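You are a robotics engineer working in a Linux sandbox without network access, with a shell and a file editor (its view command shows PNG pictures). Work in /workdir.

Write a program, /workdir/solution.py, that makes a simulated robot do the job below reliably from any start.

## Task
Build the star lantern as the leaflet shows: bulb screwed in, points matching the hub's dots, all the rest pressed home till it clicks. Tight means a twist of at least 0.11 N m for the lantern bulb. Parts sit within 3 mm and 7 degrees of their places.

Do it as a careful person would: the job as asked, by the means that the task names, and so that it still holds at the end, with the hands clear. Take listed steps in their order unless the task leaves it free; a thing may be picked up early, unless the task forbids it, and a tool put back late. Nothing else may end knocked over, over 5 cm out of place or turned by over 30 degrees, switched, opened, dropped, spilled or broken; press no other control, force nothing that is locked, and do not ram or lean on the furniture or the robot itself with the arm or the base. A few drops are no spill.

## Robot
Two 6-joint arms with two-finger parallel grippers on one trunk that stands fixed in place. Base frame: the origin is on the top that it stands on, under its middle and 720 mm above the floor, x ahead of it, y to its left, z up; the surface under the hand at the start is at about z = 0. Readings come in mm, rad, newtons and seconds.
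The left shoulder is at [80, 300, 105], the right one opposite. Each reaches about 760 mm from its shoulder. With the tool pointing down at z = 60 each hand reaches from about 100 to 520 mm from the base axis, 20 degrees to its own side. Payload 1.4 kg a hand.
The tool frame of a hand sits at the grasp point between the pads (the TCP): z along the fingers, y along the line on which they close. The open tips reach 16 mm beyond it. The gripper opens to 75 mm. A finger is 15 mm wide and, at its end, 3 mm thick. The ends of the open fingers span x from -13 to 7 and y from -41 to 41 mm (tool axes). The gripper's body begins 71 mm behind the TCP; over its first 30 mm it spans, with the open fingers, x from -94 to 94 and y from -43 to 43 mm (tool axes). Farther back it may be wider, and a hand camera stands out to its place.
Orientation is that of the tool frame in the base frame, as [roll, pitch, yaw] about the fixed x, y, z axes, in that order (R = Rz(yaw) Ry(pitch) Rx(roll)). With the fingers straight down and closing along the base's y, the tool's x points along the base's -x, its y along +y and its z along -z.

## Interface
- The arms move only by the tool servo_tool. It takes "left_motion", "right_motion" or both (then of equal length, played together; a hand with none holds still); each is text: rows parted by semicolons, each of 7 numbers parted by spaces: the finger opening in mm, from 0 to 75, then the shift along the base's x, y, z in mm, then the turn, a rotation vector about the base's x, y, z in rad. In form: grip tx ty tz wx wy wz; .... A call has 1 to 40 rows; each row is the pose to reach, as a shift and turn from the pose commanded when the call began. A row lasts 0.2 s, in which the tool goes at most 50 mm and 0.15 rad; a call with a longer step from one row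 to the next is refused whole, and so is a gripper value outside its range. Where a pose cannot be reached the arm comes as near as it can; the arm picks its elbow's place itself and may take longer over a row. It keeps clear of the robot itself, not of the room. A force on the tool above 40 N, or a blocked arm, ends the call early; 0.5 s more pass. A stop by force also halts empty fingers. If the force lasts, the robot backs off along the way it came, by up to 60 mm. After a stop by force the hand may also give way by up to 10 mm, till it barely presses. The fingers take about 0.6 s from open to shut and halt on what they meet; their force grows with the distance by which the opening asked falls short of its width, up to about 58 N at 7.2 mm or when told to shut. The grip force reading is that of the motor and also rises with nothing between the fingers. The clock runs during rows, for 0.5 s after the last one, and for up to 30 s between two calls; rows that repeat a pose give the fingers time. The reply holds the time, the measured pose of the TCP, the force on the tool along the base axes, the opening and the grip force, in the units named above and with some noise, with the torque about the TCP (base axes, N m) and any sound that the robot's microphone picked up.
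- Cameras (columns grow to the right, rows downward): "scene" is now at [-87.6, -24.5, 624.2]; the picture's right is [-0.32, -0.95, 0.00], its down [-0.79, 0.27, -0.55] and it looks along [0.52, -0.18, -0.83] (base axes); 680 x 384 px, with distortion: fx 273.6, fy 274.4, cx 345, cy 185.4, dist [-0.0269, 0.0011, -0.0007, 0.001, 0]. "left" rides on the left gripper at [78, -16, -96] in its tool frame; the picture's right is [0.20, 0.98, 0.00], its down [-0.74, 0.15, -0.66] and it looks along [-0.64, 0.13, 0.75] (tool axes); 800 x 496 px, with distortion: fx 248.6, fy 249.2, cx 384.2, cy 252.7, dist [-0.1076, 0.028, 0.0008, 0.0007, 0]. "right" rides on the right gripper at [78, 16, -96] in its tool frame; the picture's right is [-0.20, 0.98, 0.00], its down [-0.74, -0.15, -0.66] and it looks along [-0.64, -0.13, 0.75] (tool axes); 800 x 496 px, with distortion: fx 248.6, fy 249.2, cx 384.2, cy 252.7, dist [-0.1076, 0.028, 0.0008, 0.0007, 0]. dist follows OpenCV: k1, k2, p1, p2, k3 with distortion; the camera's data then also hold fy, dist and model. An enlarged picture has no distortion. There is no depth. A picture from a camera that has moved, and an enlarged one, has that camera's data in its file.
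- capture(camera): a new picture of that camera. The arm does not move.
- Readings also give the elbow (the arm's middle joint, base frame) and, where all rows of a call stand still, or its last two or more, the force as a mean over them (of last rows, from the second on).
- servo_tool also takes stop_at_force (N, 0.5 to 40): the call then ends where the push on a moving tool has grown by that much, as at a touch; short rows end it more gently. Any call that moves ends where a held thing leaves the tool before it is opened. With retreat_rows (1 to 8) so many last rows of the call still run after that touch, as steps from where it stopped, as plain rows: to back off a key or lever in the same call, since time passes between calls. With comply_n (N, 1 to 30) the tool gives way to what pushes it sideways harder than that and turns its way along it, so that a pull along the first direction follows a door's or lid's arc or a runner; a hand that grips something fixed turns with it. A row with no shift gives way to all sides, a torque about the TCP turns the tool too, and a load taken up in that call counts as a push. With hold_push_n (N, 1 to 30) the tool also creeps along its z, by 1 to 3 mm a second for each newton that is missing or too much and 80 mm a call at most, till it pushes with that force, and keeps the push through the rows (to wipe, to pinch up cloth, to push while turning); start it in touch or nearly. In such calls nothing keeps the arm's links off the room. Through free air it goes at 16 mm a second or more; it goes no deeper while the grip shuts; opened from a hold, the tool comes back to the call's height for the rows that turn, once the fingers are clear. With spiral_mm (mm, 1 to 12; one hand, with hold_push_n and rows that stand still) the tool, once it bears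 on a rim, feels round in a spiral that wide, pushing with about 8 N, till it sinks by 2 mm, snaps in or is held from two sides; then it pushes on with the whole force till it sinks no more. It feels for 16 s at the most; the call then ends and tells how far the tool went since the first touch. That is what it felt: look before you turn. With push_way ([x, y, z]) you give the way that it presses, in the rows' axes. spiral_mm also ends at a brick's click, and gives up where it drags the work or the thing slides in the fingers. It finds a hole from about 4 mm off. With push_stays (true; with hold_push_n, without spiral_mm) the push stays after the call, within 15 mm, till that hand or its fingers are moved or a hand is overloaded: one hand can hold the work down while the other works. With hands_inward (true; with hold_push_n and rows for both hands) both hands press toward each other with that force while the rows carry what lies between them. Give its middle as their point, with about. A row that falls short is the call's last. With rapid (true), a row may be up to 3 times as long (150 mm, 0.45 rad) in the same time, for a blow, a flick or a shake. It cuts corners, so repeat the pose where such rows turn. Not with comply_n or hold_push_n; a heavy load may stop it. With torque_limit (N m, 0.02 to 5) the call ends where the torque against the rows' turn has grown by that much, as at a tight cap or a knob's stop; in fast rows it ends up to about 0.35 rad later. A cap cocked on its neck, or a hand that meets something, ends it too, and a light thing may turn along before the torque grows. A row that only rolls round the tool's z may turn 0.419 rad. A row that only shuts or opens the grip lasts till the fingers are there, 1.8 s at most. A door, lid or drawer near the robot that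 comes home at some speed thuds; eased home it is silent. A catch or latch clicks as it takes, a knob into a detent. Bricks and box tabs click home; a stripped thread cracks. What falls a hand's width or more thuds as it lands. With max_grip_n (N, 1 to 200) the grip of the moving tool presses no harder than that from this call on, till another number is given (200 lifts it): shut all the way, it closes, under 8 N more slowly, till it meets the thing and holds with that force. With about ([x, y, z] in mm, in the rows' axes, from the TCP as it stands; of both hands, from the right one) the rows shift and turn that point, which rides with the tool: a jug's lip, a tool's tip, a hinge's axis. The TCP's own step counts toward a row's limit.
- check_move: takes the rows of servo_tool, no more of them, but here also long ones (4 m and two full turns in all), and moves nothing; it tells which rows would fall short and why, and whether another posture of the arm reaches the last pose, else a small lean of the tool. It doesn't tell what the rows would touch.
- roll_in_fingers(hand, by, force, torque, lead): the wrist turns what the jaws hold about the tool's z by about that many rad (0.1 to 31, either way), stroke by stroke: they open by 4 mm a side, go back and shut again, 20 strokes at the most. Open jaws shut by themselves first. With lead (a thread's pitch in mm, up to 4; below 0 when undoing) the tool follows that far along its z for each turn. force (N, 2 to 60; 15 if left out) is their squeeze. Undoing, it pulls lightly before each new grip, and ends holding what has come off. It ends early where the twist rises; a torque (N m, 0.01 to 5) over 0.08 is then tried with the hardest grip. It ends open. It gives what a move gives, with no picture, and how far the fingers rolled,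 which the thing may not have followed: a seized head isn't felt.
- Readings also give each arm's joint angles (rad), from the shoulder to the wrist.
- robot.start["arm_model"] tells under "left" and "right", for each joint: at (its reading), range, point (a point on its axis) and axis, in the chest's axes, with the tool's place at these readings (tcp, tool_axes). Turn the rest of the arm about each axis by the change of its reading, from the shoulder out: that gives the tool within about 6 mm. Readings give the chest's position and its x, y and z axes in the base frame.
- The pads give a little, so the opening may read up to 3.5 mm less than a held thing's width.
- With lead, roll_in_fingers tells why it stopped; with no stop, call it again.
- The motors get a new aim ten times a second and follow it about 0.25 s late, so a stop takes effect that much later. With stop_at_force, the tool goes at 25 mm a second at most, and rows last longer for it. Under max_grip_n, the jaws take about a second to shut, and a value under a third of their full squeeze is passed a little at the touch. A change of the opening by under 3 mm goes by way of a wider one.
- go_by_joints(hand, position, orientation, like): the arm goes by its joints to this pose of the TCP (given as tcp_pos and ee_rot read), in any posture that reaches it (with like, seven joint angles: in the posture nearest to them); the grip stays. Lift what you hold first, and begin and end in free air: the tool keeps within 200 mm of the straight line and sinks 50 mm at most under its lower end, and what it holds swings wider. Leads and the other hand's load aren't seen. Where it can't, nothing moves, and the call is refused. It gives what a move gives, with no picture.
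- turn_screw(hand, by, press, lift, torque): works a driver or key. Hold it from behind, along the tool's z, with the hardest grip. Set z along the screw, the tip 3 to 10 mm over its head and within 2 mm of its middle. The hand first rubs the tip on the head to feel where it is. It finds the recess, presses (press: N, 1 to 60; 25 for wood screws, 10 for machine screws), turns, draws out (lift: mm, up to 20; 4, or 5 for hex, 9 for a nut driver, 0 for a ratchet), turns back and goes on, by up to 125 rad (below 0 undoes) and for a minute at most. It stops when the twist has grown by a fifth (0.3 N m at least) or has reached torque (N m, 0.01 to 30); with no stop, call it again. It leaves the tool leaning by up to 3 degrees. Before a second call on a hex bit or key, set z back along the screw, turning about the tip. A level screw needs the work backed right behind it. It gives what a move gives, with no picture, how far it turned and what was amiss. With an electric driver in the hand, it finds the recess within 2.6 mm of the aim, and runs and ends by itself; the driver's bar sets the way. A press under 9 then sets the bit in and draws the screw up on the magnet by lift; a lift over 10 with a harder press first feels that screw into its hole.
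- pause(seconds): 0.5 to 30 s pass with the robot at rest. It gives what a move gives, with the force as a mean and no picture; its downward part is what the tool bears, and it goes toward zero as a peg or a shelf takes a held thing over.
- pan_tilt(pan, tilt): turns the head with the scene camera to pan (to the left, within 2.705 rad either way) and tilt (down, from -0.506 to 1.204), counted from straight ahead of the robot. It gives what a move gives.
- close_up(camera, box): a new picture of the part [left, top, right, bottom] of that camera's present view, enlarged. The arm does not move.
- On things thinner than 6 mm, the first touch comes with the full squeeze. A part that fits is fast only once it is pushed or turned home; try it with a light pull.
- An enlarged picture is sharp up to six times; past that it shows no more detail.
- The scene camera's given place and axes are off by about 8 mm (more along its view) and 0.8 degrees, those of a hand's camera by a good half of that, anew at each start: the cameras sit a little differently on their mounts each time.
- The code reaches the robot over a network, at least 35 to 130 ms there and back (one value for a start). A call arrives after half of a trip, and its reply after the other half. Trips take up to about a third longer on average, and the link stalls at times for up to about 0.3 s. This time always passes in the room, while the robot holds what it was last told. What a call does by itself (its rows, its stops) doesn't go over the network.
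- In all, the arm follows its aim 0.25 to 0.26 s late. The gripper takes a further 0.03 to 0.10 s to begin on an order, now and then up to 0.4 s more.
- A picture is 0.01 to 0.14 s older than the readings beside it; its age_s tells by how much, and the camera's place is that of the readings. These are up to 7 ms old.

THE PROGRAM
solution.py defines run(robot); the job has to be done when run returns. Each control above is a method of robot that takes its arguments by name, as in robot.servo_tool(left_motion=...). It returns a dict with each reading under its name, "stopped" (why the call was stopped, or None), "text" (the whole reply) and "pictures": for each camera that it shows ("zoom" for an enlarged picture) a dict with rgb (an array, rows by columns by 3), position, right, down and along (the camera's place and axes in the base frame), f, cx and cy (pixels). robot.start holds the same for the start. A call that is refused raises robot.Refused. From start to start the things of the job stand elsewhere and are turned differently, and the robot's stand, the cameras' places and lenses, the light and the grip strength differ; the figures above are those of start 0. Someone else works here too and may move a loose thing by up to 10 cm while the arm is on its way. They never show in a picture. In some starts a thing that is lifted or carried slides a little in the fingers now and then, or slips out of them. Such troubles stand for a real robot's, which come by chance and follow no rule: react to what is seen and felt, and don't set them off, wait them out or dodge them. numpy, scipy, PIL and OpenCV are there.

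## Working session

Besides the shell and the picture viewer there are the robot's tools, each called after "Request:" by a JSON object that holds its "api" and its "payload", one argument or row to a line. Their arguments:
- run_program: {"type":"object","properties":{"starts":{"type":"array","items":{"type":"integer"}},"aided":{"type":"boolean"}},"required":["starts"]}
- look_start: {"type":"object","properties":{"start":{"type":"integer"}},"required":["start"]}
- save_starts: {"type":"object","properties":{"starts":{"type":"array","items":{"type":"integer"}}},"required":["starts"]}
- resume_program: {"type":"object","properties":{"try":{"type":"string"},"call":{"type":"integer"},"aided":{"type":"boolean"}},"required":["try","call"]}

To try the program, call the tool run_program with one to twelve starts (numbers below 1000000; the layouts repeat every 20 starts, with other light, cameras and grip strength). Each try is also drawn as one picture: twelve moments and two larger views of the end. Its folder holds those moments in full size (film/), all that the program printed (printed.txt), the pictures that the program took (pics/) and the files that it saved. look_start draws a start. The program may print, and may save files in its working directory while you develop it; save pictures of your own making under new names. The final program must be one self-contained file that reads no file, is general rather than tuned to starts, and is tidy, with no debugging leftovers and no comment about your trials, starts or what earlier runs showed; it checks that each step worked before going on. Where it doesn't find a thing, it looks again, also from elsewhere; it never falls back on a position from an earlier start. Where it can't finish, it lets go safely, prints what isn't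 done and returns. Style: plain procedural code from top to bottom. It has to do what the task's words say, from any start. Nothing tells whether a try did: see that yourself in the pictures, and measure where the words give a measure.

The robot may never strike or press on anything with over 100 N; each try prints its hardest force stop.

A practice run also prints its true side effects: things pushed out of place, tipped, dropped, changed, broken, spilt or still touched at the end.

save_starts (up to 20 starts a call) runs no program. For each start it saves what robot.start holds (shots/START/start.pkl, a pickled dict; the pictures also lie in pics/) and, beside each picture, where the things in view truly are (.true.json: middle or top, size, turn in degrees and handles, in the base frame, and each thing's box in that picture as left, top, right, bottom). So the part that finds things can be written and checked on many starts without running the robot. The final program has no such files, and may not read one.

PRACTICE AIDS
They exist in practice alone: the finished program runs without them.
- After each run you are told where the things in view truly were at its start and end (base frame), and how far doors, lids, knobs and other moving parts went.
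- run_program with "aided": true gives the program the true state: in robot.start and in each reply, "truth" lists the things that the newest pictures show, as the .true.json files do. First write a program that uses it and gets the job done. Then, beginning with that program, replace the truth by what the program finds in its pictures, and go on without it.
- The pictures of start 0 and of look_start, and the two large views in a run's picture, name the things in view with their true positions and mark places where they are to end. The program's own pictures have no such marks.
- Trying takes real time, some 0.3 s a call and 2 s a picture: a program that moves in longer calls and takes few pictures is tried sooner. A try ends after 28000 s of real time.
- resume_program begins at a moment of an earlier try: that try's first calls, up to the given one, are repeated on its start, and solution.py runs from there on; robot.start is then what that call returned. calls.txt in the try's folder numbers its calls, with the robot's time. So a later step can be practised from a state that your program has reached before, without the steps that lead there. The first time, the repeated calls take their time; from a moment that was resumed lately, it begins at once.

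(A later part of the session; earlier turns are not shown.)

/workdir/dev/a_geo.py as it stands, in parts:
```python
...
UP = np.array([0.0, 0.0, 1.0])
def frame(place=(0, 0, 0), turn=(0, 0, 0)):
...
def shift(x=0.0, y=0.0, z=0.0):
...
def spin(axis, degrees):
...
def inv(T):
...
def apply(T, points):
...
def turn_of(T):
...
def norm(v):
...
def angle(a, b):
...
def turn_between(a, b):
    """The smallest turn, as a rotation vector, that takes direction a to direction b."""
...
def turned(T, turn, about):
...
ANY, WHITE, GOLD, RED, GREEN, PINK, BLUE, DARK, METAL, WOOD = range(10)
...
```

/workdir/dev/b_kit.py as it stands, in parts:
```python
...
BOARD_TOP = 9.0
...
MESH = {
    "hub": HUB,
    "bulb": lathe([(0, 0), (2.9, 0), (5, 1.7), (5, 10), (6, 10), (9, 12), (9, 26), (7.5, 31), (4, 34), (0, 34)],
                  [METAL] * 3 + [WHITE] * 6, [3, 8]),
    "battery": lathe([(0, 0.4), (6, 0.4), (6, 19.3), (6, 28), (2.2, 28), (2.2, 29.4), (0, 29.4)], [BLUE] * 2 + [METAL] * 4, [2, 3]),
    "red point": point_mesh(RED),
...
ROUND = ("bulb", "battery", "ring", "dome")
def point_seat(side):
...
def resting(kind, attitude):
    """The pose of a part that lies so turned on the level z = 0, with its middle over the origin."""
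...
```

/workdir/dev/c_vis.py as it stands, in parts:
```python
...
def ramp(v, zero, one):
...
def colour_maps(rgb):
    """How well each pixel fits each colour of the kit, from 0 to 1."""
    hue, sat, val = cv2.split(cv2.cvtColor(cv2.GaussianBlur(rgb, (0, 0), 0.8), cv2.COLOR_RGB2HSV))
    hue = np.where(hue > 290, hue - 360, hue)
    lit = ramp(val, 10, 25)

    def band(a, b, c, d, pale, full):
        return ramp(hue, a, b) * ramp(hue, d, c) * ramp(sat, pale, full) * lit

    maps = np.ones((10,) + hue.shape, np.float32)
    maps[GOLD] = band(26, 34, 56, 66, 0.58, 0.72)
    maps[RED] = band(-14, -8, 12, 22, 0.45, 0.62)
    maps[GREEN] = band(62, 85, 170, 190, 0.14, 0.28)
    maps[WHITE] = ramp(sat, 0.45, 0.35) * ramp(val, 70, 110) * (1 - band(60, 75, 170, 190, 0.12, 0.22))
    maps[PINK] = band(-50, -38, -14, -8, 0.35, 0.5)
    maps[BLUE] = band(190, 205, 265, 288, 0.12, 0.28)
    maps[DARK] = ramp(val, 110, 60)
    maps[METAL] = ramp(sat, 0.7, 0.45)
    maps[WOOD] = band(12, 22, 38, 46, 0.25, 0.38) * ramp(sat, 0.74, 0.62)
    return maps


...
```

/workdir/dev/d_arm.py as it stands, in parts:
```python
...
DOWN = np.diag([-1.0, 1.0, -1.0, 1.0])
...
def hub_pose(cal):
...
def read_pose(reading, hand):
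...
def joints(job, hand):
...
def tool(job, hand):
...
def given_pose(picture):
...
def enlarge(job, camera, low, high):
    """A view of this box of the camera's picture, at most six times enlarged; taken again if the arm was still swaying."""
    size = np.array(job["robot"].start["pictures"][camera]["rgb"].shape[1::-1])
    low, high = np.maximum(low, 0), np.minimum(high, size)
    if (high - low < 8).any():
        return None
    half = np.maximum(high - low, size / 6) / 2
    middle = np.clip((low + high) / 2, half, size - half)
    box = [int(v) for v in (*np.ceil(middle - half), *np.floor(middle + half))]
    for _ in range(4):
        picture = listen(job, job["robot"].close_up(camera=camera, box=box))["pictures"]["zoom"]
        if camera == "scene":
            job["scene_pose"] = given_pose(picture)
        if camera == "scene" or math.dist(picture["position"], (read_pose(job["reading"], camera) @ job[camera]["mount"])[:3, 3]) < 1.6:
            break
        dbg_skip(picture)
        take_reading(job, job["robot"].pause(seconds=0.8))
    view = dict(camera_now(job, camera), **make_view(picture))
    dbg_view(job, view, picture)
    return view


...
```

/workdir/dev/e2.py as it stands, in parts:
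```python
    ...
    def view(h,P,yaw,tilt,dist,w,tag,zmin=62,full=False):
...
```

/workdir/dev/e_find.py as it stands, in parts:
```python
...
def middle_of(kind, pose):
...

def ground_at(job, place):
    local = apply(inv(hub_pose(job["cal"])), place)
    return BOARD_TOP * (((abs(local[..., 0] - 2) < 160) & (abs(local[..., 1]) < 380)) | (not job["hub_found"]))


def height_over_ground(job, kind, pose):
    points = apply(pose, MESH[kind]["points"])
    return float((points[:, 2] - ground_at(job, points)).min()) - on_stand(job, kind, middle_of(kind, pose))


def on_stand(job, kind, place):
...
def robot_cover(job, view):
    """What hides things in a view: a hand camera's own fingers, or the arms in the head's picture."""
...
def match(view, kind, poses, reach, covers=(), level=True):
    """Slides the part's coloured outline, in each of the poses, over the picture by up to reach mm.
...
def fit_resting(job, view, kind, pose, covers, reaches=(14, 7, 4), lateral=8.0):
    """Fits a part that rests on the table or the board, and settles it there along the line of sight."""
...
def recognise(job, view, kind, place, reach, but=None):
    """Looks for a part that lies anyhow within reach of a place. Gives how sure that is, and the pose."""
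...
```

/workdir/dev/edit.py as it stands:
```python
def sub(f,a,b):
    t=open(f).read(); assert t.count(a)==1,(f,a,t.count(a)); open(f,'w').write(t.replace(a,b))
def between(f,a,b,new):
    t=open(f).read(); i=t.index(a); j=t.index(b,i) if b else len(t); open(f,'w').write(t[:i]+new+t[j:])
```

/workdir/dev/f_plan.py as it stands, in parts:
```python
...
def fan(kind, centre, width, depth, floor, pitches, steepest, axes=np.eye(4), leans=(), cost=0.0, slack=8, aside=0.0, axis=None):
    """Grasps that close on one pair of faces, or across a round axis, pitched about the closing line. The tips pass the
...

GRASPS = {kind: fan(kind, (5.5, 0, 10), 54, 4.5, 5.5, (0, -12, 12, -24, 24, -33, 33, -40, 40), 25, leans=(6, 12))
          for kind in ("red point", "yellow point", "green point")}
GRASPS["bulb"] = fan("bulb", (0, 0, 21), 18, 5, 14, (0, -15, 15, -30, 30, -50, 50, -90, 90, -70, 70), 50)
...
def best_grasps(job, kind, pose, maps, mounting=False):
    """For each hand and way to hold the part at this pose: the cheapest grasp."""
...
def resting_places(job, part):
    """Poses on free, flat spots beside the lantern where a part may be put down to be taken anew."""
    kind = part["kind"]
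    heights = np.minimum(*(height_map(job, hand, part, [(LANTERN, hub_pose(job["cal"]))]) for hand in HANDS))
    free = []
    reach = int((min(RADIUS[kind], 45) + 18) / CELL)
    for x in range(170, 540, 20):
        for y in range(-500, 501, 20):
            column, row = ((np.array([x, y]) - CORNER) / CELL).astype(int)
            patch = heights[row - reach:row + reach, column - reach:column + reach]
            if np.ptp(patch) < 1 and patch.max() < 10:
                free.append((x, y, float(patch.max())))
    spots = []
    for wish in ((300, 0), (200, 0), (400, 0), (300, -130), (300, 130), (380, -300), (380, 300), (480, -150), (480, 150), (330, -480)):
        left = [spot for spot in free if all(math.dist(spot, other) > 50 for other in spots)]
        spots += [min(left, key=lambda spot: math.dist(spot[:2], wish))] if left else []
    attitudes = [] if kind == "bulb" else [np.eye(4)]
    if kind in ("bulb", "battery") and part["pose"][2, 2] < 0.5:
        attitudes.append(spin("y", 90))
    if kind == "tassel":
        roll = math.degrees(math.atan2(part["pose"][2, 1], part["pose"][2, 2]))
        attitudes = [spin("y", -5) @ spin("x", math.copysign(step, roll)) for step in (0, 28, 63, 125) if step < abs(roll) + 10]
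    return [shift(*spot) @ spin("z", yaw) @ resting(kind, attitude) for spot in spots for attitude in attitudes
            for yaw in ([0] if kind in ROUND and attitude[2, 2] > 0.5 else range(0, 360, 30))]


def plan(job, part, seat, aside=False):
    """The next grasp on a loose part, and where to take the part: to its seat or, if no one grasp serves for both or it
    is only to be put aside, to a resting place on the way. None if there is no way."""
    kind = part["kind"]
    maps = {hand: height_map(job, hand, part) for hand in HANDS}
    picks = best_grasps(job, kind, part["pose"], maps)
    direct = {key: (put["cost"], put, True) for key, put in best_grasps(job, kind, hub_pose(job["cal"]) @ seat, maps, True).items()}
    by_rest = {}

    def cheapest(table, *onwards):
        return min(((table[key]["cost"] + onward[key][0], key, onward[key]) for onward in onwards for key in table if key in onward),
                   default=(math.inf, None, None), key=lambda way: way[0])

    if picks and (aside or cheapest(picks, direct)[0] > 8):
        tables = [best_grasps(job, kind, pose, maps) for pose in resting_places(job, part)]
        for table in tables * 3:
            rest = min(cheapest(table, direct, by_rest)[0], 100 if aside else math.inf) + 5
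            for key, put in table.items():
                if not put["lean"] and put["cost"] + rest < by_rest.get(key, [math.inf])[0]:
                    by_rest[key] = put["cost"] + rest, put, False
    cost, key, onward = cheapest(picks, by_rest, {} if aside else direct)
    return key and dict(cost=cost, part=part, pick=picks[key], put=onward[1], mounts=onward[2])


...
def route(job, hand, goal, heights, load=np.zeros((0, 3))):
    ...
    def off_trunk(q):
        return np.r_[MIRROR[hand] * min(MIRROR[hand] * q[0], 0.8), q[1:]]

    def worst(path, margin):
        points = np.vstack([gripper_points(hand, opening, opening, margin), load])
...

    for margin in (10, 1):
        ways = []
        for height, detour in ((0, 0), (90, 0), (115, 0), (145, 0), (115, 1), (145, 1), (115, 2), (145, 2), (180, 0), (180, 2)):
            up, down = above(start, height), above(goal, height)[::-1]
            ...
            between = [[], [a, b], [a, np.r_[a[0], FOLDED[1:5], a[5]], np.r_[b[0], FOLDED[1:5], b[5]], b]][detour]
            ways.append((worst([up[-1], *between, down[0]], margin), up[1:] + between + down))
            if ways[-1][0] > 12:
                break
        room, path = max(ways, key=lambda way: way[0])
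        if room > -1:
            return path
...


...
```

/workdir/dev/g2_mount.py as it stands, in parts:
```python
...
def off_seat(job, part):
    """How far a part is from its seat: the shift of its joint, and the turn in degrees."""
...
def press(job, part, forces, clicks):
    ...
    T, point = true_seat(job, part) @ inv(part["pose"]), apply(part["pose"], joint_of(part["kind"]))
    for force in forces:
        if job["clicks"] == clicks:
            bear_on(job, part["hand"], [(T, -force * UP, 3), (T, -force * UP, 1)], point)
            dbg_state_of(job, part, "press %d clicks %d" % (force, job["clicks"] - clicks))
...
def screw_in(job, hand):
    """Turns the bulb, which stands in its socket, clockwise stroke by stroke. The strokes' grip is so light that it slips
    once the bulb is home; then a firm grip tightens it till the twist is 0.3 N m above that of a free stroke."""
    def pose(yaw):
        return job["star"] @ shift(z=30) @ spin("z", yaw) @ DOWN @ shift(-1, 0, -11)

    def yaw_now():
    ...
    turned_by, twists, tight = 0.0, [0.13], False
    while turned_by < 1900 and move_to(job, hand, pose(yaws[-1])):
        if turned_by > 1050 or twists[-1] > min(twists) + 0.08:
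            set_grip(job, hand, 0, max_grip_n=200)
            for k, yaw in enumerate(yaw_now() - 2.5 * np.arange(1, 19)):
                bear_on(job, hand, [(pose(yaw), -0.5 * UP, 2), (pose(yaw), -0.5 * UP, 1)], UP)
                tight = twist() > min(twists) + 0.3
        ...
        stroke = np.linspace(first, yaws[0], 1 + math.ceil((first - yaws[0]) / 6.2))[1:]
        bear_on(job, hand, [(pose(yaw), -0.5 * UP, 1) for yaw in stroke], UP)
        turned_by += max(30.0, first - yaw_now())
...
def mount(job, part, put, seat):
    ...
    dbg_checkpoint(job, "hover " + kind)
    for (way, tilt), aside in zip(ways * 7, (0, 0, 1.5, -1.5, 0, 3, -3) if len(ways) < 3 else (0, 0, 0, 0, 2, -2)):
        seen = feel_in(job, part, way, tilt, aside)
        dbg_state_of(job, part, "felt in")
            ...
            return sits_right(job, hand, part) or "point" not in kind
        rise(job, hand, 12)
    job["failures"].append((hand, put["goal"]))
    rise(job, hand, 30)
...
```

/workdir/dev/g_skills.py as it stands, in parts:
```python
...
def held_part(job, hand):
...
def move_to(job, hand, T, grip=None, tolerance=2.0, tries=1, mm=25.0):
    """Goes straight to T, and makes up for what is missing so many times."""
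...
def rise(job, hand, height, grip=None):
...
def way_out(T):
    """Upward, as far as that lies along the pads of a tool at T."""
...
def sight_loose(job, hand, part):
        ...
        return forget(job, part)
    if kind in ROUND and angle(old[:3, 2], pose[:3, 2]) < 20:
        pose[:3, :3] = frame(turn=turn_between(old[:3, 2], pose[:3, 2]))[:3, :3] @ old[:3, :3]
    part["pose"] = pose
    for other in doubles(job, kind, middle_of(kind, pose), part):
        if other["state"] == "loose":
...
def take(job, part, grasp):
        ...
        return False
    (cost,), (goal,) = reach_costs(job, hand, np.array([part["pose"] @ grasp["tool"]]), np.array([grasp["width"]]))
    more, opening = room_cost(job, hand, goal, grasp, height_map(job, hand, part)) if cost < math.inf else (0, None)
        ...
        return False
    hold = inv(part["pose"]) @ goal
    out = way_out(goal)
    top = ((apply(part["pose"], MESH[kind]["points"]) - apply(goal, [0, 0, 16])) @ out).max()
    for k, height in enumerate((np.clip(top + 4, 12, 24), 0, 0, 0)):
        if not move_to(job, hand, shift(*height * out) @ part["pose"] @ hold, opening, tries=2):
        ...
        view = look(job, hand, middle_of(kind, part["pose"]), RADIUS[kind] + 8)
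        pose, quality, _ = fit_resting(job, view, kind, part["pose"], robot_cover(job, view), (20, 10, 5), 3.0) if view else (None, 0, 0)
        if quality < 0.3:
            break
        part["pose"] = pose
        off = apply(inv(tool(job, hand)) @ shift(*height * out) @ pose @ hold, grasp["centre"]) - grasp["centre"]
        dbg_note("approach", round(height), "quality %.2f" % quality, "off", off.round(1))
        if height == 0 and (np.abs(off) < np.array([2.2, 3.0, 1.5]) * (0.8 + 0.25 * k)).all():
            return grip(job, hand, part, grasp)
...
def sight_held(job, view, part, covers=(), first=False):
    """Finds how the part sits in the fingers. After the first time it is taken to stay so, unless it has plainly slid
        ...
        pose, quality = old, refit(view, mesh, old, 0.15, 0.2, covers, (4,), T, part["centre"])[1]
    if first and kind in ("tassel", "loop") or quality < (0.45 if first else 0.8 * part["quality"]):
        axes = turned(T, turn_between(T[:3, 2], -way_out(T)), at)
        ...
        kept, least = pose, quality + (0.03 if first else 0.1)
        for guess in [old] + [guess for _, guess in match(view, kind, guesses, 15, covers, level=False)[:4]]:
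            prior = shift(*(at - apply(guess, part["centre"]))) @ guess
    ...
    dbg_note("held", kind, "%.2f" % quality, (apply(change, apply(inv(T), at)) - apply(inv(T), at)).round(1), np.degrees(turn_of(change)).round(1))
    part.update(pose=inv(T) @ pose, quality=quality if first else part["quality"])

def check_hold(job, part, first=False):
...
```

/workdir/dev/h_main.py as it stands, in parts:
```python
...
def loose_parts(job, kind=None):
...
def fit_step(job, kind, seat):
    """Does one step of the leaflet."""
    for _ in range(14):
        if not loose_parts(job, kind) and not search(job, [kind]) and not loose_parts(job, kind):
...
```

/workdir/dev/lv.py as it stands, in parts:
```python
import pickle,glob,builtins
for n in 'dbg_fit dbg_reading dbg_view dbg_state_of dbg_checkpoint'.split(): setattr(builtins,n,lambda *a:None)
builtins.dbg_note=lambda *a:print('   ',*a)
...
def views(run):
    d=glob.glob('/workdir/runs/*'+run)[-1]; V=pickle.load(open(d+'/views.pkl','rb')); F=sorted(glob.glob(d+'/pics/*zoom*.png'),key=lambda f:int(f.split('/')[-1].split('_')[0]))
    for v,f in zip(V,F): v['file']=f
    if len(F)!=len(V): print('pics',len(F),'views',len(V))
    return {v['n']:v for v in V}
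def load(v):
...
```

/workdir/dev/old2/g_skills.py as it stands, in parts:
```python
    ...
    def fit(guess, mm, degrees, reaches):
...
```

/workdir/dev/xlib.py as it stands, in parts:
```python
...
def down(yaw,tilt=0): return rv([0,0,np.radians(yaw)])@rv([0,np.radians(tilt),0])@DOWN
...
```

```bash
cd /workdir/dev; ./r <<'EOF'
from edit import *
# colours
sub('c_vis.py','''    maps[BLUE] = band(190, 205, 265, 288, 0.12, 0.28)''','''    maps[BLUE] = np.maximum(band(190, 205, 290, 300, 0.12, 0.26), band(-80, -70, -55, -38, 0.12, 0.24) * (1 - maps[PINK]))''')
# ground
sub('e_find.py','''def ground_at(job, place):
    local = apply(inv(hub_pose(job["cal"])), place)
    return BOARD_TOP * (((abs(local[..., 0] - 2) < 160) & (abs(local[..., 1]) < 380)) | (not job["hub_found"]))


def height_over_ground(job, kind, pose):
    points = apply(pose, MESH[kind]["points"])
    return float((points[:, 2] - ground_at(job, points)).min()) - on_stand(job, kind, middle_of(kind, pose))
''','''def ground_at(job, place, margin=0):
    local = apply(inv(hub_pose(job["cal"])), place)
    return BOARD_TOP * (((abs(local[..., 0] - 2) < 160 + margin) & (abs(local[..., 1]) < 380 + margin)) | (not job["hub_found"]))


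def height_over_ground(job, kind, pose):
    """How high a part seems to float. Near the board's edge it gets the benefit of the doubt."""
    points = apply(pose, MESH[kind]["points"])
    least, most = [(points[:, 2] - ground_at(job, points, margin)).min() - on_stand(job, kind, middle_of(kind, pose)) for margin in (5, -5)]
    return float(np.clip(0, least, most))


def settled(job, part):
    """A loose part's pose without the few mm by which the camera saw it above or under the ground."""
    return shift(z=-np.clip(height_over_ground(job, part["kind"], part["pose"]), -10, 5)) @ part["pose"]


def unspun(kind, old, pose):
    """A new pose of a part, without the turn about its own axis that a fit may have given a round one."""
    pose = pose.copy()
    if kind in ROUND and angle(old[:3, 2], pose[:3, 2]) < 45:
        pose[:3, :3] = frame(turn=turn_between(old[:3, 2], pose[:3, 2]))[:3, :3] @ old[:3, :3]
    return pose
''')
sub('f_plan.py','''    picks = best_grasps(job, kind, part["pose"], maps)''','''    picks = best_grasps(job, kind, settled(job, part), maps)''')
sub('g_skills.py','''    if kind in ROUND and angle(old[:3, 2], pose[:3, 2]) < 20:
        pose[:3, :3] = frame(turn=turn_between(old[:3, 2], pose[:3, 2]))[:3, :3] @ old[:3, :3]
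    part["pose"] = pose
''','''    part["pose"] = unspun(kind, old, pose)
''')
sub('g_skills.py','''np.array([part["pose"] @ grasp["tool"]])''','''np.array([settled(job, part) @ grasp["tool"]])''')
sub('g_skills.py','''    hold = inv(part["pose"]) @ goal
    out = way_out(goal)
    top = ((apply(part["pose"], MESH[kind]["points"]) - apply(goal, [0, 0, 16])) @ out).max()
''','''    hold = inv(settled(job, part)) @ goal
    out = way_out(goal)
    top = ((apply(settled(job, part), MESH[kind]["points"]) - apply(goal, [0, 0, 16])) @ out).max()
''')
sub('g_skills.py','''        pose, quality, _ = fit_resting(job, view, kind, part["pose"], robot_cover(job, view), (20, 10, 5), 3.0) if view else (None, 0, 0)
        if quality < 0.3:
            break
        part["pose"] = pose
        off = apply(inv(tool(job, hand)) @ shift(*height * out) @ pose @ hold, grasp["centre"]) - grasp["centre"]
''','''        fits = [fit_resting(job, view, kind, shift(*step * view["pose"][:3, 1]) @ part["pose"], robot_cover(job, view), (20, 10, 5), 3.0)
                for step in (0, -2.5, 2.5) if view]
        pose, quality, _ = max(fits, key=lambda fit: fit[1] + 0.03 * (fit is fits[0]), default=(None, 0, 0))
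        if quality < 0.3:
            break
        part["pose"] = unspun(kind, part["pose"], pose)
        off = apply(inv(tool(job, hand)) @ shift(*height * out) @ part["pose"] @ hold, grasp["centre"]) - grasp["centre"]
''')
sub('g_skills.py','''(np.abs(off) < np.array([2.2, 3.0, 1.5]) * (0.8 + 0.25 * k)).all()''','''(np.abs(off) < np.array([1.8, 2.4, 1.1]) + 0.6 * k).all()''')
sub('g_skills.py','''    if first and kind in ("tassel", "loop") or quality < (0.45 if first else 0.8 * part["quality"]):''','''    if first or quality < 0.8 * part["quality"]:''')
sub('g_skills.py','''        for guess in [old] + [guess for _, guess in match(view, kind, guesses, 15, covers, level=False)[:4]]:''','''        nudged = [shift(*step * view["pose"][:3, 1]) @ turned(old, T[:3, 1] * a, at) for step, a in ((0, 0), (-2, 0), (2, 0), (1.5, 0.1), (-1.5, -0.1))]
        for guess in nudged + [guess for _, guess in match(view, kind, guesses, 15, covers, level=False)[:4]]:''')
sub('g_skills.py','''    part.update(pose=inv(T) @ pose, quality=''','''    part.update(pose=inv(T) @ unspun(kind, old, pose), quality=''')
# route
sub('f_plan.py','''    for margin in (10, 1):
        ways = []''','''    for margin, least in ((10, -1), (1, min(0.0, worst([start, start], 1)) - 1)):
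        ways = []''')
sub('f_plan.py','''            ways.append((worst([up[-1], *between, down[0]], margin), up[1:] + between + down))''','''            ways.append((worst([up[-1], *between, down[0]], margin) + 0.1 * detour, up[1:] + between + down))''')
sub('f_plan.py','''        if room > -1:''','''        if room > least:''')
# grasps
sub('f_plan.py','''GRASPS = {kind: fan(kind, (5.5, 0, 10), 54, 4.5, 5.5, (0, -12, 12, -24, 24, -33, 33, -40, 40), 25, leans=(6, 12))
          for kind in ("red point", "yellow point", "green point")}''','''def point_grasps(kind):
    """Grasps across the broad end and, to fetch a point from afar, across the flanks with the fingers toward that end."""
    flanks = [grasp for width, pitches in ((35, (0, -12)), (32, (-24, -33, -40)))
              for grasp in fan(kind, (52, 0, 10), width, 4.5, 0, pitches, -1, leans=(8, 15), cost=4) if grasp["key"][2] == 180]
    return fan(kind, (5.5, 0, 10), 54, 4.5, 5.5, (0, -12, 12, -24, 24, -33, 33, -40, 40), 25, leans=(6, 12)) + flanks


GRASPS = {kind: point_grasps(kind) for kind in ("red point", "yellow point", "green point")}''')
sub('f_plan.py','''for step in (0, 28, 63, 125) if step < abs(roll) + 10]
    return [shift(*spot) @ spin("z", yaw) @ resting(kind, attitude) for spot in spots for attitude in attitudes
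            for yaw in ([0] if kind in ROUND and attitude[2, 2] > 0.5 else range(0, 360, 30))]''','''for step in (0, 14, 63, 125) if step < abs(roll) + 10]
    poses = [shift(*spot) @ spin("z", yaw) @ resting(kind, attitude) for spot in spots for attitude in attitudes
             for yaw in ([0] if kind in ROUND and attitude[2, 2] > 0.5 else range(0, 360, 30))]
    return [pose for pose in poses if norm((pose - part["pose"])[:3, 3]) > 30 or norm(turn_of(pose @ inv(part["pose"]))) > 0.45]''')
# mounting
sub('g2_mount.py','''    for force in forces:
        if job["clicks"] == clicks:
''','''    for force in forces:
        if job["clicks"] == clicks and norm(off_seat(job, part)[0][:2]) < 4.5:
''')
sub('g2_mount.py','''        rise(job, hand, 12)
''','''        rise(job, hand, 12 + 30 * (attempt % 2))
        if attempt % 2 and not check_hold(job, part, first=True):
            break
''')
sub('g2_mount.py','''    for (way, tilt), aside in zip(ways * 7, (0, 0, 1.5, -1.5, 0, 3, -3) if len(ways) < 3 else (0, 0, 0, 0, 2, -2)):
''','''    asides = (0, 0, 1.5, -1.5, 0, 3, -3) if len(ways) < 3 else (0, 0, 0, 0, 2, -2)
    for attempt, ((way, tilt), aside) in enumerate(zip(ways * 7, asides)):
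''')
sub('g2_mount.py','''    def pose(yaw):
        return job["star"] @ shift(z=30) @ spin("z", yaw) @ DOWN @ shift(-1, 0, -11)
''','''    def pose(yaw, height=41.0):
        return job["star"] @ shift(z=height) @ spin("z", yaw) @ DOWN @ shift(-1)
''')
sub('g2_mount.py','''    while turned_by < 1900 and move_to(job, hand, pose(yaws[-1])):
''','''    while turned_by < 1900 and move_to(job, hand, pose(yaws[-1])):
        low = (inv(job["star"]) @ tool(job, hand))[2, 3] - 5.5
''')
sub('g2_mount.py','''[(pose(yaw), -0.5 * UP, 2), (pose(yaw), -0.5 * UP, 1)]''','''[(pose(yaw, low), -0.5 * UP, 2), (pose(yaw, low), -0.5 * UP, 1)]''')
sub('g2_mount.py','''[(pose(yaw), -0.5 * UP, 1) for yaw in stroke]''','''[(pose(yaw, low), -0.5 * UP, 1) for yaw in stroke]''')
sub('g2_mount.py','''Turns the bulb, which stands in its socket, clockwise stroke by stroke. The strokes' grip is so light that it slips
    once the bulb is home; then a firm grip tightens it till the twist is 0.3 N m above that of a free stroke.''','''Turns the bulb, which stands in its socket, clockwise stroke by stroke, bearing down so that the hub stays between
    its pins. The strokes' grip is so light that it slips once the bulb is home; then a firm grip tightens it till the
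    twist is 0.3 N m above that of a free stroke.''')
sub('h_main.py','for _ in range(14):','for _ in range(20):')
sub('lv.py',"dbg_state_of dbg_checkpoint","dbg_state_of dbg_checkpoint dbg_skip")
sub('lv.py','''F=sorted(glob.glob(d+'/pics/*zoom*.png'),key=lambda f:int(f.split('/')[-1].split('_')[0]))
    for v,f in zip(V,F): v['file']=f
    if len(F)!=len(V): print('pics',len(F),'views',len(V))''','''F=sorted(glob.glob(d+'/pics/*zoom*.png'),key=lambda f:int(f.split('/')[-1].split('_')[0]))
    for v,f in zip(V,F): v['file']=f
    if len(F)!=len(V): print('pics',len(F),'views',len(V),[(v.get('calls'),v.get('file','')[-14:]) for v in V[:3]+V[60:63]])''')
EOF
./r <<'EOF'
from lv import *
V=views('019_start5'); V=views('019_start1'); V=views('019_start16')
EOF
cat t_plan.py
```

```text
pics 399 views 402 [(2, 's/002_zoom.png'), (3, 's/003_zoom.png'), (4, 's/004_zoom.png'), (109, 's/127_zoom.png'), (111, 's/129_zoom.png'), (113, 's/131_zoom.png')]
pics 66 views 67 [(2, 's/002_zoom.png'), (3, 's/003_zoom.png'), (4, 's/004_zoom.png'), (108, 's/225_zoom.png'), (192, 's/228_zoom.png'), (195, 's/230_zoom.png')]
pics 242 views 264 [(2, 's/002_zoom.png'), (3, 's/003_zoom.png'), (4, 's/004_zoom.png'), (184, 's/217_zoom.png'), (186, 's/220_zoom.png'), (188, 's/222_zoom.png')]
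import time,builtins,sys,pickle
from f_plan import *
from truth import things
NAME={'red star point':'red point','yellow star point':'yellow point','green star point':'green point','lantern bulb':'bulb','short battery':'battery','locking ring':'ring','lantern dome':'dome','tassel':'tassel','hanging loop':'loop'}
def world(s,sign=1):
    L=things(s%20); b=np.array([t for t in L if t['name']=='hanging loop'][0]['centre'])+[109,330,0]
    cal=np.zeros(41); cal[HUB_PLACE]=b[0]-2,b[1],0
    if s>=20:
        rng=np.random.default_rng(s); sign=rng.choice([-1,1])
        for h in HANDS: cal[OFFSET[h]]=np.radians(rng.normal(size=6)*[1,1.3,1.3,2,2,2])
    job=dict(cal=cal,parts=[],hub_found=True,failures=[],left={},right={})
    for t in L:
        if t['name'] in NAME:
            k=NAME[t['name']]; tilt=t['tilt']; A=spin('z',t['yaw']+90)
            if k=='tassel': A=A@spin('y',-5)@spin('x',sign*tilt*(tilt>8))
            elif tilt>60: A=A@spin('y',90)
            c=t['centre']; T=shift(c[0],c[1],0)@resting(k,A); T=shift(z=-height_over_ground(job,k,T))@T
            job['parts'].append(dict(kind=k,pose=T,state='loose',truth=t))
    for h in HANDS: job[h]['parking']=choose_parking(job,h)
    return job
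def say(pl): return '%s%.0f%s'%(pl['pick']['hand'][0],pl['cost'],'' if pl['mounts'] else '*')
if __name__=='__main__':
  for s in map(int,sys.argv[1:]):
    job=world(s); t=time.time(); out=[]
    for kind,seat in STEPS:
        for p in job['parts']:
            if p['state']=='loose' and in_the_way(job,p,kind,seat):
                pl=plan(job,p,dict(STEPS)[p['kind']],True); out.append('ASIDE:%s:%s'%(p['kind'][:3],pl and say(pl)))
                if pl: p['pose']=pl['put']['part']@pl['put']['hold']@inv(pl['pick']['hold'])
        c=[p for p in job['parts'] if p['kind']==kind and p['state']=='loose']
        if not c: out.append(kind[:3]+':?'); continue
        P=[(plan(job,p,seat),p) for p in c]; pl,p=min(P,key=lambda x:x[0]['cost'] if x[0] else 1e9)
        out.append('%s:%s'%(kind[:3],say(pl)+(str(pl['pick']['key'][1:]).replace(' ','') if kind=='tassel' else '') if pl else 'NONE'+str((p['truth']['centre'],p['truth']['yaw'],p['truth']['tilt']))))
        p.update(state='mounted',pose=seat)
    print(s,job['cal'][38:40],' '.join(out),'%.0fs'%(time.time()-t),flush=True)
```

```bash
cd /workdir/runs/019_start1; ls pics | grep zoom.png | tr '\n' ' ' | sed 's/_zoom.png//g'; echo; grep -n close_up calls.txt | awk '{printf "%s ", $1}' | cut -c1-700; echo; sed -n 100,112p calls.txt | cut -c1-100; cd /workdir/dev; ./r <<'EOF'
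import pickle
V=pickle.load(open('/workdir/runs/019_start1/views.pkl','rb')); print([(v.get('calls')) for v in V])
EOF
```

```text
002 003 004 006 007 008 009 010 012 013 014 016 017 018 019 020 021 023 025 030 031 034 035 039 041 045 046 049 050 052 055 058 061 062 063 065 066 069 071 073 076 078 080 081 084 087 089 093 095 098 101 104 106 108 110 115 118 120 122 124 225 228 230 232 236 244 
2:2 3:3 4:4 6:6 7:7 8:8 9:9 10:10 11:11 12:12 13:13 15:15 16:16 17:17 18:18 19:19 20:20 21:21 23:23 27:27 28:28 30:30 31:31 34:34 36:36 39:39 40:40 42:42 43:43 45:45 47:47 50:50 52:52 53:53 54:54 56:56 57:57 59:59 61:61 63:63 65:65 67:67 69:69 70:70 72:72 75:75 77:77 80:80 82:82 84:84 87:87 89:89 91:91 93:93 95:95 99:99 101:101 103:103 105:105 107:107 192:192 195:195 197:197 199:199 202:202 210:210 

100 107.2 s servo_tool
101 107.3 s close_up
102 108.8 s pause
103 108.9 s close_up
104 110.3 s pause
105 110.5 s close_up
106 111.9 s pause
107 112.0 s close_up
108 113.5 s pause
109 114.8 s servo_tool
110 116.8 s servo_tool
111 120.7 s servo_tool
112 124.3 s servo_tool
[2, 3, 4, 6, 7, 8, 9, 10, 11, 12, 13, 15, 16, 17, 18, 19, 20, 21, 23, 27, 28, 30, 31, 34, 36, 39, 40, 42, 43, 45, 47, 50, 52, 53, 54, 56, 57, 59, 61, 63, 65, 67, 69, 70, 72, 75, 77, 80, 82, 84, 87, 89, 91, 93, 95, 99, None, None, None, None, 108, 192, 195, 197, 199, 202, 210]
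```

```bash
cd /workdir/runs/019_start1; for n in 115 118 120 122 124; do python3 -c "
import json;d=json.load(open('pics/${n}_zoom.json'));print(d['position'],d['along'],d.get('age_s'))"; done; cd /workdir/dev;  ./r <<'EOF'
from edit import *
sub('lv.py','''V=pickle.load(open(d+'/views.pkl','rb'));''','''V=pickle.load(open(d+'/views.pkl','rb')); V=[v for i,v in enumerate(V) if not (i>2 and all(u['n']<0 for u in V[i-3:i+1]))];''')
from lv import *
V=views('019_start1'); job=pickle.loads(V[57]['state']); print((read_pose(job['reading'],'right')@job['right']['mount']).round(3), joints(job,'right'), job['reading']['right_joint angles'])
EOF
```

```text
[371.0, -278.7, 199.7] [0.1055, 0.6123, -0.7835] 0.039
[398.0, -283.3, 185.6] [-0.1311, 0.6569, -0.7425] 0.03
[398.0, -283.4, 185.6] [-0.1311, 0.657, -0.7425] 0.037
[397.9, -283.4, 185.6] [-0.131, 0.657, -0.7424] 0.041
[397.9, -283.5, 185.6] [-0.131, 0.6571, -0.7424] 0.048
[[  -0.99   -0.09   -0.13  398.3 ]
 [  -0.15    0.74    0.66 -285.17]
 [   0.04    0.67   -0.74  185.54]
 [   0.      0.      0.      1.  ]] [ 0.41  0.28  1.64  1.26  1.54 -1.52] [0.407, 0.281, 0.0, 1.637, 1.255, 1.545, -1.522]
```

```bash
cd /workdir/dev;  ./r <<'EOF'
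from lv import *
import json
for run in ('019_start1','019_start16'):
  V=views(run)
  for n in list(V)[22:70:4]:
    v=V[n]
    if v['camera']=='scene' or n<0: continue
    job=pickle.loads(v['state']); h=v['camera']; d=json.load(open(v['file'][:-3]+'json')); T=read_pose(job['reading'],h)
    G=given_pose(d); M=inv(T)@G; print(run,n,h,(M-job[h]['mount'])[:3,3].round(1),np.degrees(turn_of(M@inv(job[h]['mount']))).round(2),'base',(G-T@job[h]['mount'])[:3,3].round(1),joints(job,h).round(1))
EOF
```

```text
019_start1 23 left [-0.2 -0.1  0.4] [-0.05  0.08  0.03] base [ 0.2 -0.2 -0.3] [-1.   0.7  0.9  1.3  1.6  1. ]
019_start1 27 right [-0.1  1.1  0.9] [ 0.22  0.21 -0.18] base [ 0.   1.2 -0.8] [ 0.3 -0.   2.   0.9  1.6 -0. ]
019_start1 31 right [0.  0.1 0.1] [-0.05  0.01  0.05] base [-0.1  0.1 -0.1] [ 0.3 -0.1  2.   1.3  1.6  0. ]
019_start1 43 right [ 0.7 -0.3 -0.1] [ 0.04 -0.02  0.08] base [-0.7  0.2 -0. ] [-0.7  0.1  1.9  1.1  1.6 -0. ]
019_start1 47 right [-0.   0.3  0.1] [-0.06 -0.01  0.02] base [-0.   0.3 -0. ] [-0.3 -0.3  2.5  1.   1.6 -0.6]
019_start1 51 right [-1.1  0.4 -0.1] [ 0.02 -0.06  0.06] base [-0.4  1.1 -0. ] [ 0.5  0.5  1.5  1.3  1.7 -1.1]
019_start1 55 right [-1.4 -0.1 -0.3] [ 0.03 -0.01 -0.  ] base [0.1 1.4 0.2] [ 0.4  0.4  1.6  1.2  1.6 -1.1]
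019_start1 58 right [-1.   0.3 -0.4] [ 0.01 -0.02  0.04] base [-0.1  1.1  0.2] [-0.2  0.9  0.8  1.5  1.8 -1.7]
019_start1 62 right [-0.6  0.1  0.2] [-0.03 -0.07  0.09] base [-0.   0.6 -0.4] [-0.2  1.   0.7  1.5  1.8 -1.5]
019_start16 23 left [ 0.3  0.3 -0.3] [ 0.02 -0.    0.02] base [0.  0.4 0.3] [-0.9  0.5  1.2  1.4  1.6  0. ]
019_start16 27 right [ 0.9  0.8 -0.6] [-0.02  0.13 -0.06] base [-0.9 -1.   0.4] [ 0.6  0.3  1.5  1.1  1.6 -1. ]
019_start16 35 right [-0.  -0.2 -0.4] [ 0.01  0.08 -0.02] base [-0.  -0.2  0.4] [ 0.5 -0.1  2.1  1.1  1.5  0.7]
019_start16 39 right [-0.2  0.2  0. ] [-0.03  0.   -0.04] base [ 0.2  0.1 -0. ] [0.5 0.5 1.3 1.2 1.5 0.6]
019_start16 43 right [ 0.  -0.2 -0.5] [ 0.02  0.08 -0.07] base [-0.1 -0.2  0.5] [0.5 0.5 1.4 1.1 1.5 0.6]
019_start16 50 right [-0.3  0.  -0.2] [ 0.    0.04 -0.14] base [ 0.3 -0.1  0.2] [-0.4  0.3  1.8  1.   1.6 -0.1]
019_start16 54 right [-1.   0.9 -0.5] [-0.04  0.07 -0.07] base [ 1.1 -0.8  0.3] [0.2 0.3 1.8 0.9 1.2 1.6]
019_start16 58 right [-0.5  0.6 -0.9] [-0.12  0.07 -0.03] base [ 0.7 -0.7  0.7] [0.2 0.3 1.9 0.8 1.1 1.5]
019_start16 62 right [-0.3  0.7 -0.8] [-0.05  0.03 -0.1 ] base [ 0.7 -0.4  0.7] [0.2 0.3 1.9 0.8 1.1 1.5]
019_start16 66 right [-0.7  1.  -1. ] [ 0.02  0.09 -0.1 ] base [ 1.1 -0.9  0.6] [0.2 0.2 2.1 0.6 0.9 1.5]
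```

```bash
cd /workdir/dev; sed -i 's/\[:3, 3\]) < 1.6:/[:3, 3]) < 2.2:/' d_arm.py; ./r <<'EOF'
from lv import *
import time
V=views('019_start16'); job,view=load(V[51]); part=held_part(job,'right'); t=time.time(); sight_held(job,view,part,first=True); print(time.time()-t)
V=views('019_start1')
for n in (59,60,61):
    job,view=load(V[n]); part=min(loose_parts(job,'battery'),key=lambda p:norm(p['pose'][:2,3]-[524,-472]))
    for step in (0,-2.5,2.5):
        pose,q,_=fit_resting(job,view,'battery',shift(*step*view['pose'][:3,1])@part['pose'],robot_cover(job,view),(20,10,5),3.0); print(n,step,round(q,2),pose[:3,3])
V=views('019_start5'); job,view=load(V[89]); part=loose_parts(job,'battery')[0]; print(recognise(job,view,'battery',middle_of('battery',part['pose']),20,part)[0])
V=views('019_start6'); job,view=load(V[166]); part=loose_parts(job,'yellow point')[0]; pl=plan(job,part,point_seat(4)); print(pl and (pl['cost'],pl['pick']['key'],pl['pick']['lean'],pl['pick']['cost']))
for run in ('019_start0','019_start2','019_start3'):
    V=views(run); L=open('/workdir/runs/%s/log.txt'%run).read().splitlines()
    for i,l in enumerate(L):
        if 'gripped' in l:
            m=next(x for x in L[i:] if 'held' in x); n=int(m.split(' p')[1].split(']')[0])
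            job,view=load(V[n]); part=held_part(job,view['camera']); print(m[m.index(']')+1:][:75].ljust(75),end=''); sight_held(job,view,part,first=True)
EOF
```

```text
    held battery 0.71 [-1.1 -0.4 -2.9] [-0.6 -0.1  0. ]
0.17444109916687012
59 0 0.52 [ 523.71 -474.1    12.09]
59 -2.5 0.24 [ 522.5  -476.74   10.21]
59 2.5 0.81 [ 523.56 -474.41   13.29]
60 0 0.69 [ 523.34 -474.05    9.89]
60 -2.5 0.52 [ 523.43 -473.88    9.67]
60 2.5 0.72 [ 523.12 -474.68   12.23]
61 0 0.45 [ 525.35 -471.88    9.21]
61 -2.5 0.14 [ 522.39 -475.63    8.06]
61 2.5 0.69 [ 524.93 -472.58   12.45]
       guess battery score 0.43 quality 0.46 sure 0.44 [ 142.  -474.9   13.8] [-0.06  0.06  1.  ]
       guess battery score 0.45 quality 0.45 sure 0.45 [ 142.9 -475.4   12.2] [-0.06 -0.02  1.  ]
0.4516388715255422
(np.float64(23.029303703823597), (32, 0, 180, -40), 0, np.float64(6.938660355147018))
 held bulb 0.85 [ 1.  -0.2  1.1] [-1.4 -0.7 -0.2]                              held bulb 0.85 [ 1.  -0.2  1.1] [-1.4 -0.7 -0.2]
 held battery 0.63 [ 0.1 -0.4 -0.5] [-0.7  0.   0. ]                           held battery 0.65 [ 0.1 -0.4 -0.5] [-0.8  0.  -0. ]
 held battery 0.77 [ 0.1 -0.3 -0.2] [0.1 0.1 0.1]                              held battery 0.77 [ 0.1 -0.3 -0.2] [0.1 0.1 0.1]
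 held red point 0.58 [ 0.8  0.5 -1.3] [ 0.4  0.2 -0.3]                         held red point 0.58 [ 0.8  0.5 -1.3] [ 0.4  0.2 -0.3]
 held red point 0.67 [ 0.4 -0.4 -0.7] [ 5.2  0.3 -0.9]                         held red point 0.67 [ 0.4 -0.4 -0.7] [ 5.2  0.3 -0.9]
 held yellow point 0.49 [-0.3  0.6 -1.5] [ 0.2 -0.4 -1.5]                      held yellow point 0.49 [-0.3  0.6 -1.5] [ 0.2 -0.4 -1.5]
 held yellow point 0.52 [0.5 0.1 1. ] [ 0.2  0.1 -0.2]                         held yellow point 0.52 [0.5 0.1 1. ] [ 0.2  0.1 -0.2]
 held yellow point 0.54 [-0.4 -0.5 -0.5] [0.6 4.1 0.3]                         held yellow point 0.54 [-0.4 -0.5 -0.5] [0.6 4.1 0.3]
 held green point 0.76 [-0.9  0.2 -0.3] [ 0.  -0.  -0.1]                       held green point 0.76 [-0.9  0.2 -0.3] [ 0.  -0.  -0.1]
 held green point 0.63 [-0.7  0.3  0.4] [-0.2 -0.1  0.4]                       held green point 0.63 [-0.7  0.3  0.4] [-0.2 -0.1  0.4]
 held green point 0.80 [ 0.2 -0.5 -1.5] [0.  0.5 0.4]                          held green point 0.80 [ 0.2 -0.5 -1.5] [0.  0.5 0.4]
 held ring 0.73 [-0.1 -0.3  0. ] [0.1 0.  0. ]                                 held ring 0.73 [-0.1 -0.3  0. ] [0.1 0.  0. ]
 held dome 0.64 [ 0.5 -0.2 -0.8] [-0.3 -0.1 -0.1]                              held dome 0.64 [ 0.5 -0.2 -0.8] [-0.3 -0.1 -0.1]
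 held tassel 0.81 [-1.  -0.4 -0.9] [-0.6 -0.8  0.7]                            held tassel 0.81 [-1.  -0.4 -0.9] [-0.6 -0.8  0.7]
 held tassel 0.48 [ 0.6 -0.2 -0. ] [-0.2  0.2  0.1]                            held tassel 0.48 [ 0.6 -0.2 -0. ] [-0.2  0.2  0.1]
 held tassel 0.70 [ 0.5 -0.4  1. ] [-0.3 -0.6  0. ]                            held tassel 0.70 [ 0.5 -0.4  1. ] [-0.3 -0.6  0. ]
 held loop 0.56 [ 0.5 -0.5 -0.4] [0.6 0.7 0.4]                                 held loop 0.56 [ 0.5 -0.5 -0.4] [0.6 0.7 0.4]
 held bulb 0.79 [ 0.7  0.4 -0.6] [ 0.2 -0.   0. ]                              held bulb 0.79 [ 0.7  0.4 -0.6] [ 0.2 -0.   0. ]
 held battery 0.71 [ 0.3  0.5 -0.4] [-0.   0.2  0.1]                           held battery 0.71 [ 0.3  0.5 -0.4] [-0.   0.2  0.1]
 held battery 0.81 [ 0.   0.6 -0.4] [0.8 0.4 0.2]                              held battery 0.81 [ 0.   0.6 -0.4] [0.8 0.4 0.2]
 held red point 0.73 [-0.8  0.3 -0.1] [-4.5 -0.  -0.7]                         held red point 0.73 [-0.8  0.3 -0.1] [-4.5 -0.  -0.7]
 held yellow point 0.59 [-0.3  0.1 -0.5] [-0.2 -0.   0. ]                      held yellow point 0.59 [-0.3  0.1 -0.5] [-0.2 -0.   0. ]
 held yellow point 0.47 [-0.7  0.6  0.3] [1.4 1.  0.4]                         held yellow point 0.47 [-0.7  0.6  0.3] [1.4 1.  0.4]
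 held yellow point 0.51 [-0.9  0.3 -0.3] [0.6 0.1 0.2]                         held yellow point 0.51 [-0.9  0.3 -0.3] [0.6 0.1 0.2]
 held green point 0.70 [ 0.1  0.5 -0.9] [-0.4  0.5  0.3]                       held green point 0.70 [ 0.1  0.5 -0.9] [-0.4  0.5  0.3]
 held green point 0.63 [0.2 0.9 0. ] [ 9.9 -0.4 -0.2]                          held green point 0.63 [0.2 0.9 0. ] [ 9.9 -0.4 -0.2]
 held ring 0.72 [ 0.4  0.4 -0.5] [-0.1  0.  -0.1]                              held ring 0.72 [ 0.4  0.4 -0.5] [-0.1  0.  -0.1]
 held dome 0.93 [-1.8 -0.3 -0.9] [-0.7  0.2  0.2]                              held dome 0.93 [-1.8 -0.3 -0.9] [-0.7  0.2  0.2]
 held tassel 0.40 [-0.8 -0.5  0.3] [-0.2  0.1  0.7]                            held tassel 0.40 [-0.8 -0.5  0.3] [-0.2  0.1  0.7]
 held tassel 0.40 [-0.9  0.  -0.1] [ 0.5  0.1 -2.2]                            held tassel 0.40 [-0.9  0.  -0.1] [ 0.5  0.1 -2.2]
 held tassel 0.45 [-0.9 -0.3 -0.2] [-0.4  0.9 -1.5]                            held tassel 0.45 [-0.9 -0.3 -0.2] [-0.4  0.9 -1.5]
 held tassel 0.67 [-1.7 -1.  -0.5] [ 3.3 -1.8 -0.4]                            held tassel 0.67 [-1.7 -1.  -0.5] [ 3.3 -1.8 -0.4]
 held tassel 0.71 [ 0.1  0.7 -1.4] [-0.4 -3.2  0.3]                            held tassel 0.71 [ 0.1  0.7 -1.4] [-0.4 -3.2  0.3]
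 held tassel 0.54 [ 0.4 -0.   0.2] [ 1.8 -1.7  4.1]                            held tassel 0.54 [ 0.4 -0.   0.2] [ 1.8 -1.7  4.1]
 held tassel 0.44 [-1.1 -0.5  0.5] [-0.1  2.5  1.4]                            held tassel 0.44 [-1.1 -0.5  0.5] [-0.1  2.5  1.4]
 held tassel 0.46 [ 0.2  0.5 -1.2] [-1.1  0.3  0.4]                            held tassel 0.46 [ 0.2  0.5 -1.2] [-1.1  0.3  0.4]
 held tassel 0.61 [-0.3  0.8 -1. ] [1.  0.3 1.2]                               held tassel 0.61 [-0.3  0.8 -1. ] [1.  0.3 1.2]
 held tassel 0.67 [-0.6  0.2  0.2] [ 0.6  0.  -0.3]                            held tassel 0.67 [-0.6  0.2  0.2] [ 0.6  0.  -0.3]
 held tassel 0.73 [-1.2  0.3  0.4] [ 1.2 -0.  -0.4]                            held tassel 0.73 [-1.2  0.3  0.4] [ 1.2 -0.  -0.4]
 held loop 0.49 [-0.3  1.1 -0.8] [-1.4 -0.4  5.7]                              held loop 0.49 [-0.3  1.1 -0.8] [-1.4 -0.4  5.7]
 held bulb 0.69 [ 0.9 -0.3  0.5] [ 0.1 -0.1  0.1]                              held bulb 0.69 [ 0.9 -0.3  0.5] [ 0.1 -0.1  0.1]
 held battery 0.64 [-0.1 -0.9  0.8] [-1.   3.1 -0.1]                           held battery 0.64 [-0.  -0.9  0.7] [-0.9  2.9 -0.2]
 held battery 0.63 [-0.1 -0.7 -1.8] [-0.7 -3.2  0. ]                           held battery 0.65 [-0.1 -0.7 -1.7] [-0.8 -3.1 -0.2]
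 held red point 0.67 [ 0.3 -0.6 -1.1] [ 4.7  2.5 -2.4]                         held red point 0.67 [ 0.3 -0.6 -1.1] [ 4.7  2.5 -2.4]
 held yellow point 0.49 [-0.8 -0.5 -0.9] [ 0.2  0.2 -0.3]                      held yellow point 0.49 [-0.8 -0.5 -0.9] [ 0.2  0.2 -0.3]
 held yellow point 0.48 [-0.2 -0.7 -1. ] [ 0.3  0.2 -0.1]                      held yellow point 0.48 [-0.2 -0.7 -1. ] [ 0.3  0.2 -0.1]
 held green point 0.73 [-1.1 -0.5 -1.8] [-0.4  0.6  0.1]                       held green point 0.73 [-1.1 -0.5 -1.8] [-0.4  0.6  0.1]
 held green point 0.66 [-1.4  0.5 -1.2] [-0.5  0.2 -0.5]                       held green point 0.66 [-1.4  0.5 -1.2] [-0.5  0.2 -0.5]
 held green point 0.75 [ 0.8 -0.5 -0.5] [-0.   0.5  0.4]                       held green point 0.75 [ 0.8 -0.5 -0.5] [-0.   0.5  0.4]
 held ring 0.62 [-0.9 -0.4 -1.2] [ 0.  -0.3  0.2]                              held ring 0.62 [-0.9 -0.4 -1.2] [ 0.  -0.3  0.2]
 held dome 0.89 [-0.9 -0.2 -1.8] [-0.  -0.4  0.1]                              held dome 0.89 [-0.9 -0.2 -1.8] [-0.  -0.4  0.1]
 held tassel 0.47 [ 0.1 -0.4 -0.1] [-0.6 -0.3  0.6]                            held tassel 0.47 [ 0.1 -0.4 -0.1] [-0.6 -0.3  0.6]
 held tassel 0.71 [ 0.7 -0.4  0.1] [-0.8 -0.1  0.6]                            held tassel 0.71 [ 0.7 -0.4  0.1] [-0.8 -0.1  0.6]
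 held tassel 0.61 [ 0.4 -0.2 -0.1] [ 0.4 -0.8 -0.3]                            held tassel 0.61 [ 0.4 -0.2 -0.1] [ 0.4 -0.8 -0.3]
 held tassel 0.42 [-0.5 -0.1 -0.1] [ 0.4 -0.6 -2.6]                            held tassel 0.42 [-0.5 -0.1 -0.1] [ 0.4 -0.6 -2.6]
 held tassel 0.68 [ 0.1 -0.5 -0.3] [-0.6 -0.1 -0.7]                            held tassel 0.68 [ 0.1 -0.5 -0.3] [-0.6 -0.1 -0.7]
 held loop 0.59 [-2.8 -0.5 -3.9] [0.3 0.2 1.1]                                 held loop 0.59 [-2.8 -0.5 -3.9] [0.3 0.2 1.1]
```

```bash
cd /workdir/dev; ./r <<'EOF'
from lv import *
out=[]
for f in sorted(glob.glob('/workdir/runs/01[69]_start*/pics/000_*.png'))+sorted(glob.glob('/workdir/shots/*/pics/000_*.png')):
    rgb=cv2.GaussianBlur(cv2.imread(f)[...,::-1].astype(np.float32),(0,0),1.0); r,g,b=cv2.split(rgb)
    hsv=cv2.cvtColor(rgb,cv2.COLOR_RGB2HSV); grey=(hsv[...,1]<0.3)&(hsv[...,2]<110)&(hsv[...,2]>25)
    v=((b-g)/(b+g+10))[grey]; out.append((np.percentile(v,50),np.percentile(v,95)))
out=np.array(out); print(len(out),np.percentile(out[:,0],[0,50,90,100]).round(3)*100,np.percentile(out[:,1],[0,50,90,100]).round(3)*100)
V=views('019_start5'); job,view=load(V[89]); r,g,b=cv2.split(cv2.GaussianBlur(view['rgb'].astype(np.float32),(0,0),0.8))
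new=ramp((b-g)/(b+g+10),0.035,0.085)*ramp(b/(r+1),0.75,0.9)
im=np.hstack([view['rgb'][100:330,300:520,::-1]]+[np.dstack([m[100:330,300:520]*255]*3).astype(np.uint8) for m in (view['maps'][BLUE],new)])
cv2.imwrite('/workdir/pics/a.png',im)
view['maps'][BLUE]=new; part=loose_parts(job,'battery')[0]; print(recognise(job,view,'battery',middle_of('battery',part['pose']),20,part)[0])
EOF
```

```text
132 [-4.9 -3.  -1.9 -0.5] [-2.8 -0.9  0.7  3. ]
       guess battery score 0.56 quality 0.49 sure 0.52 [ 143.  -475.    11.6] [-0.07  0.05  1.  ]
       guess battery score 0.61 quality 0.52 sure 0.56 [ 142.5 -475.5   13.1] [-0.04 -0.04  1.  ]
0.5643777066300819
```

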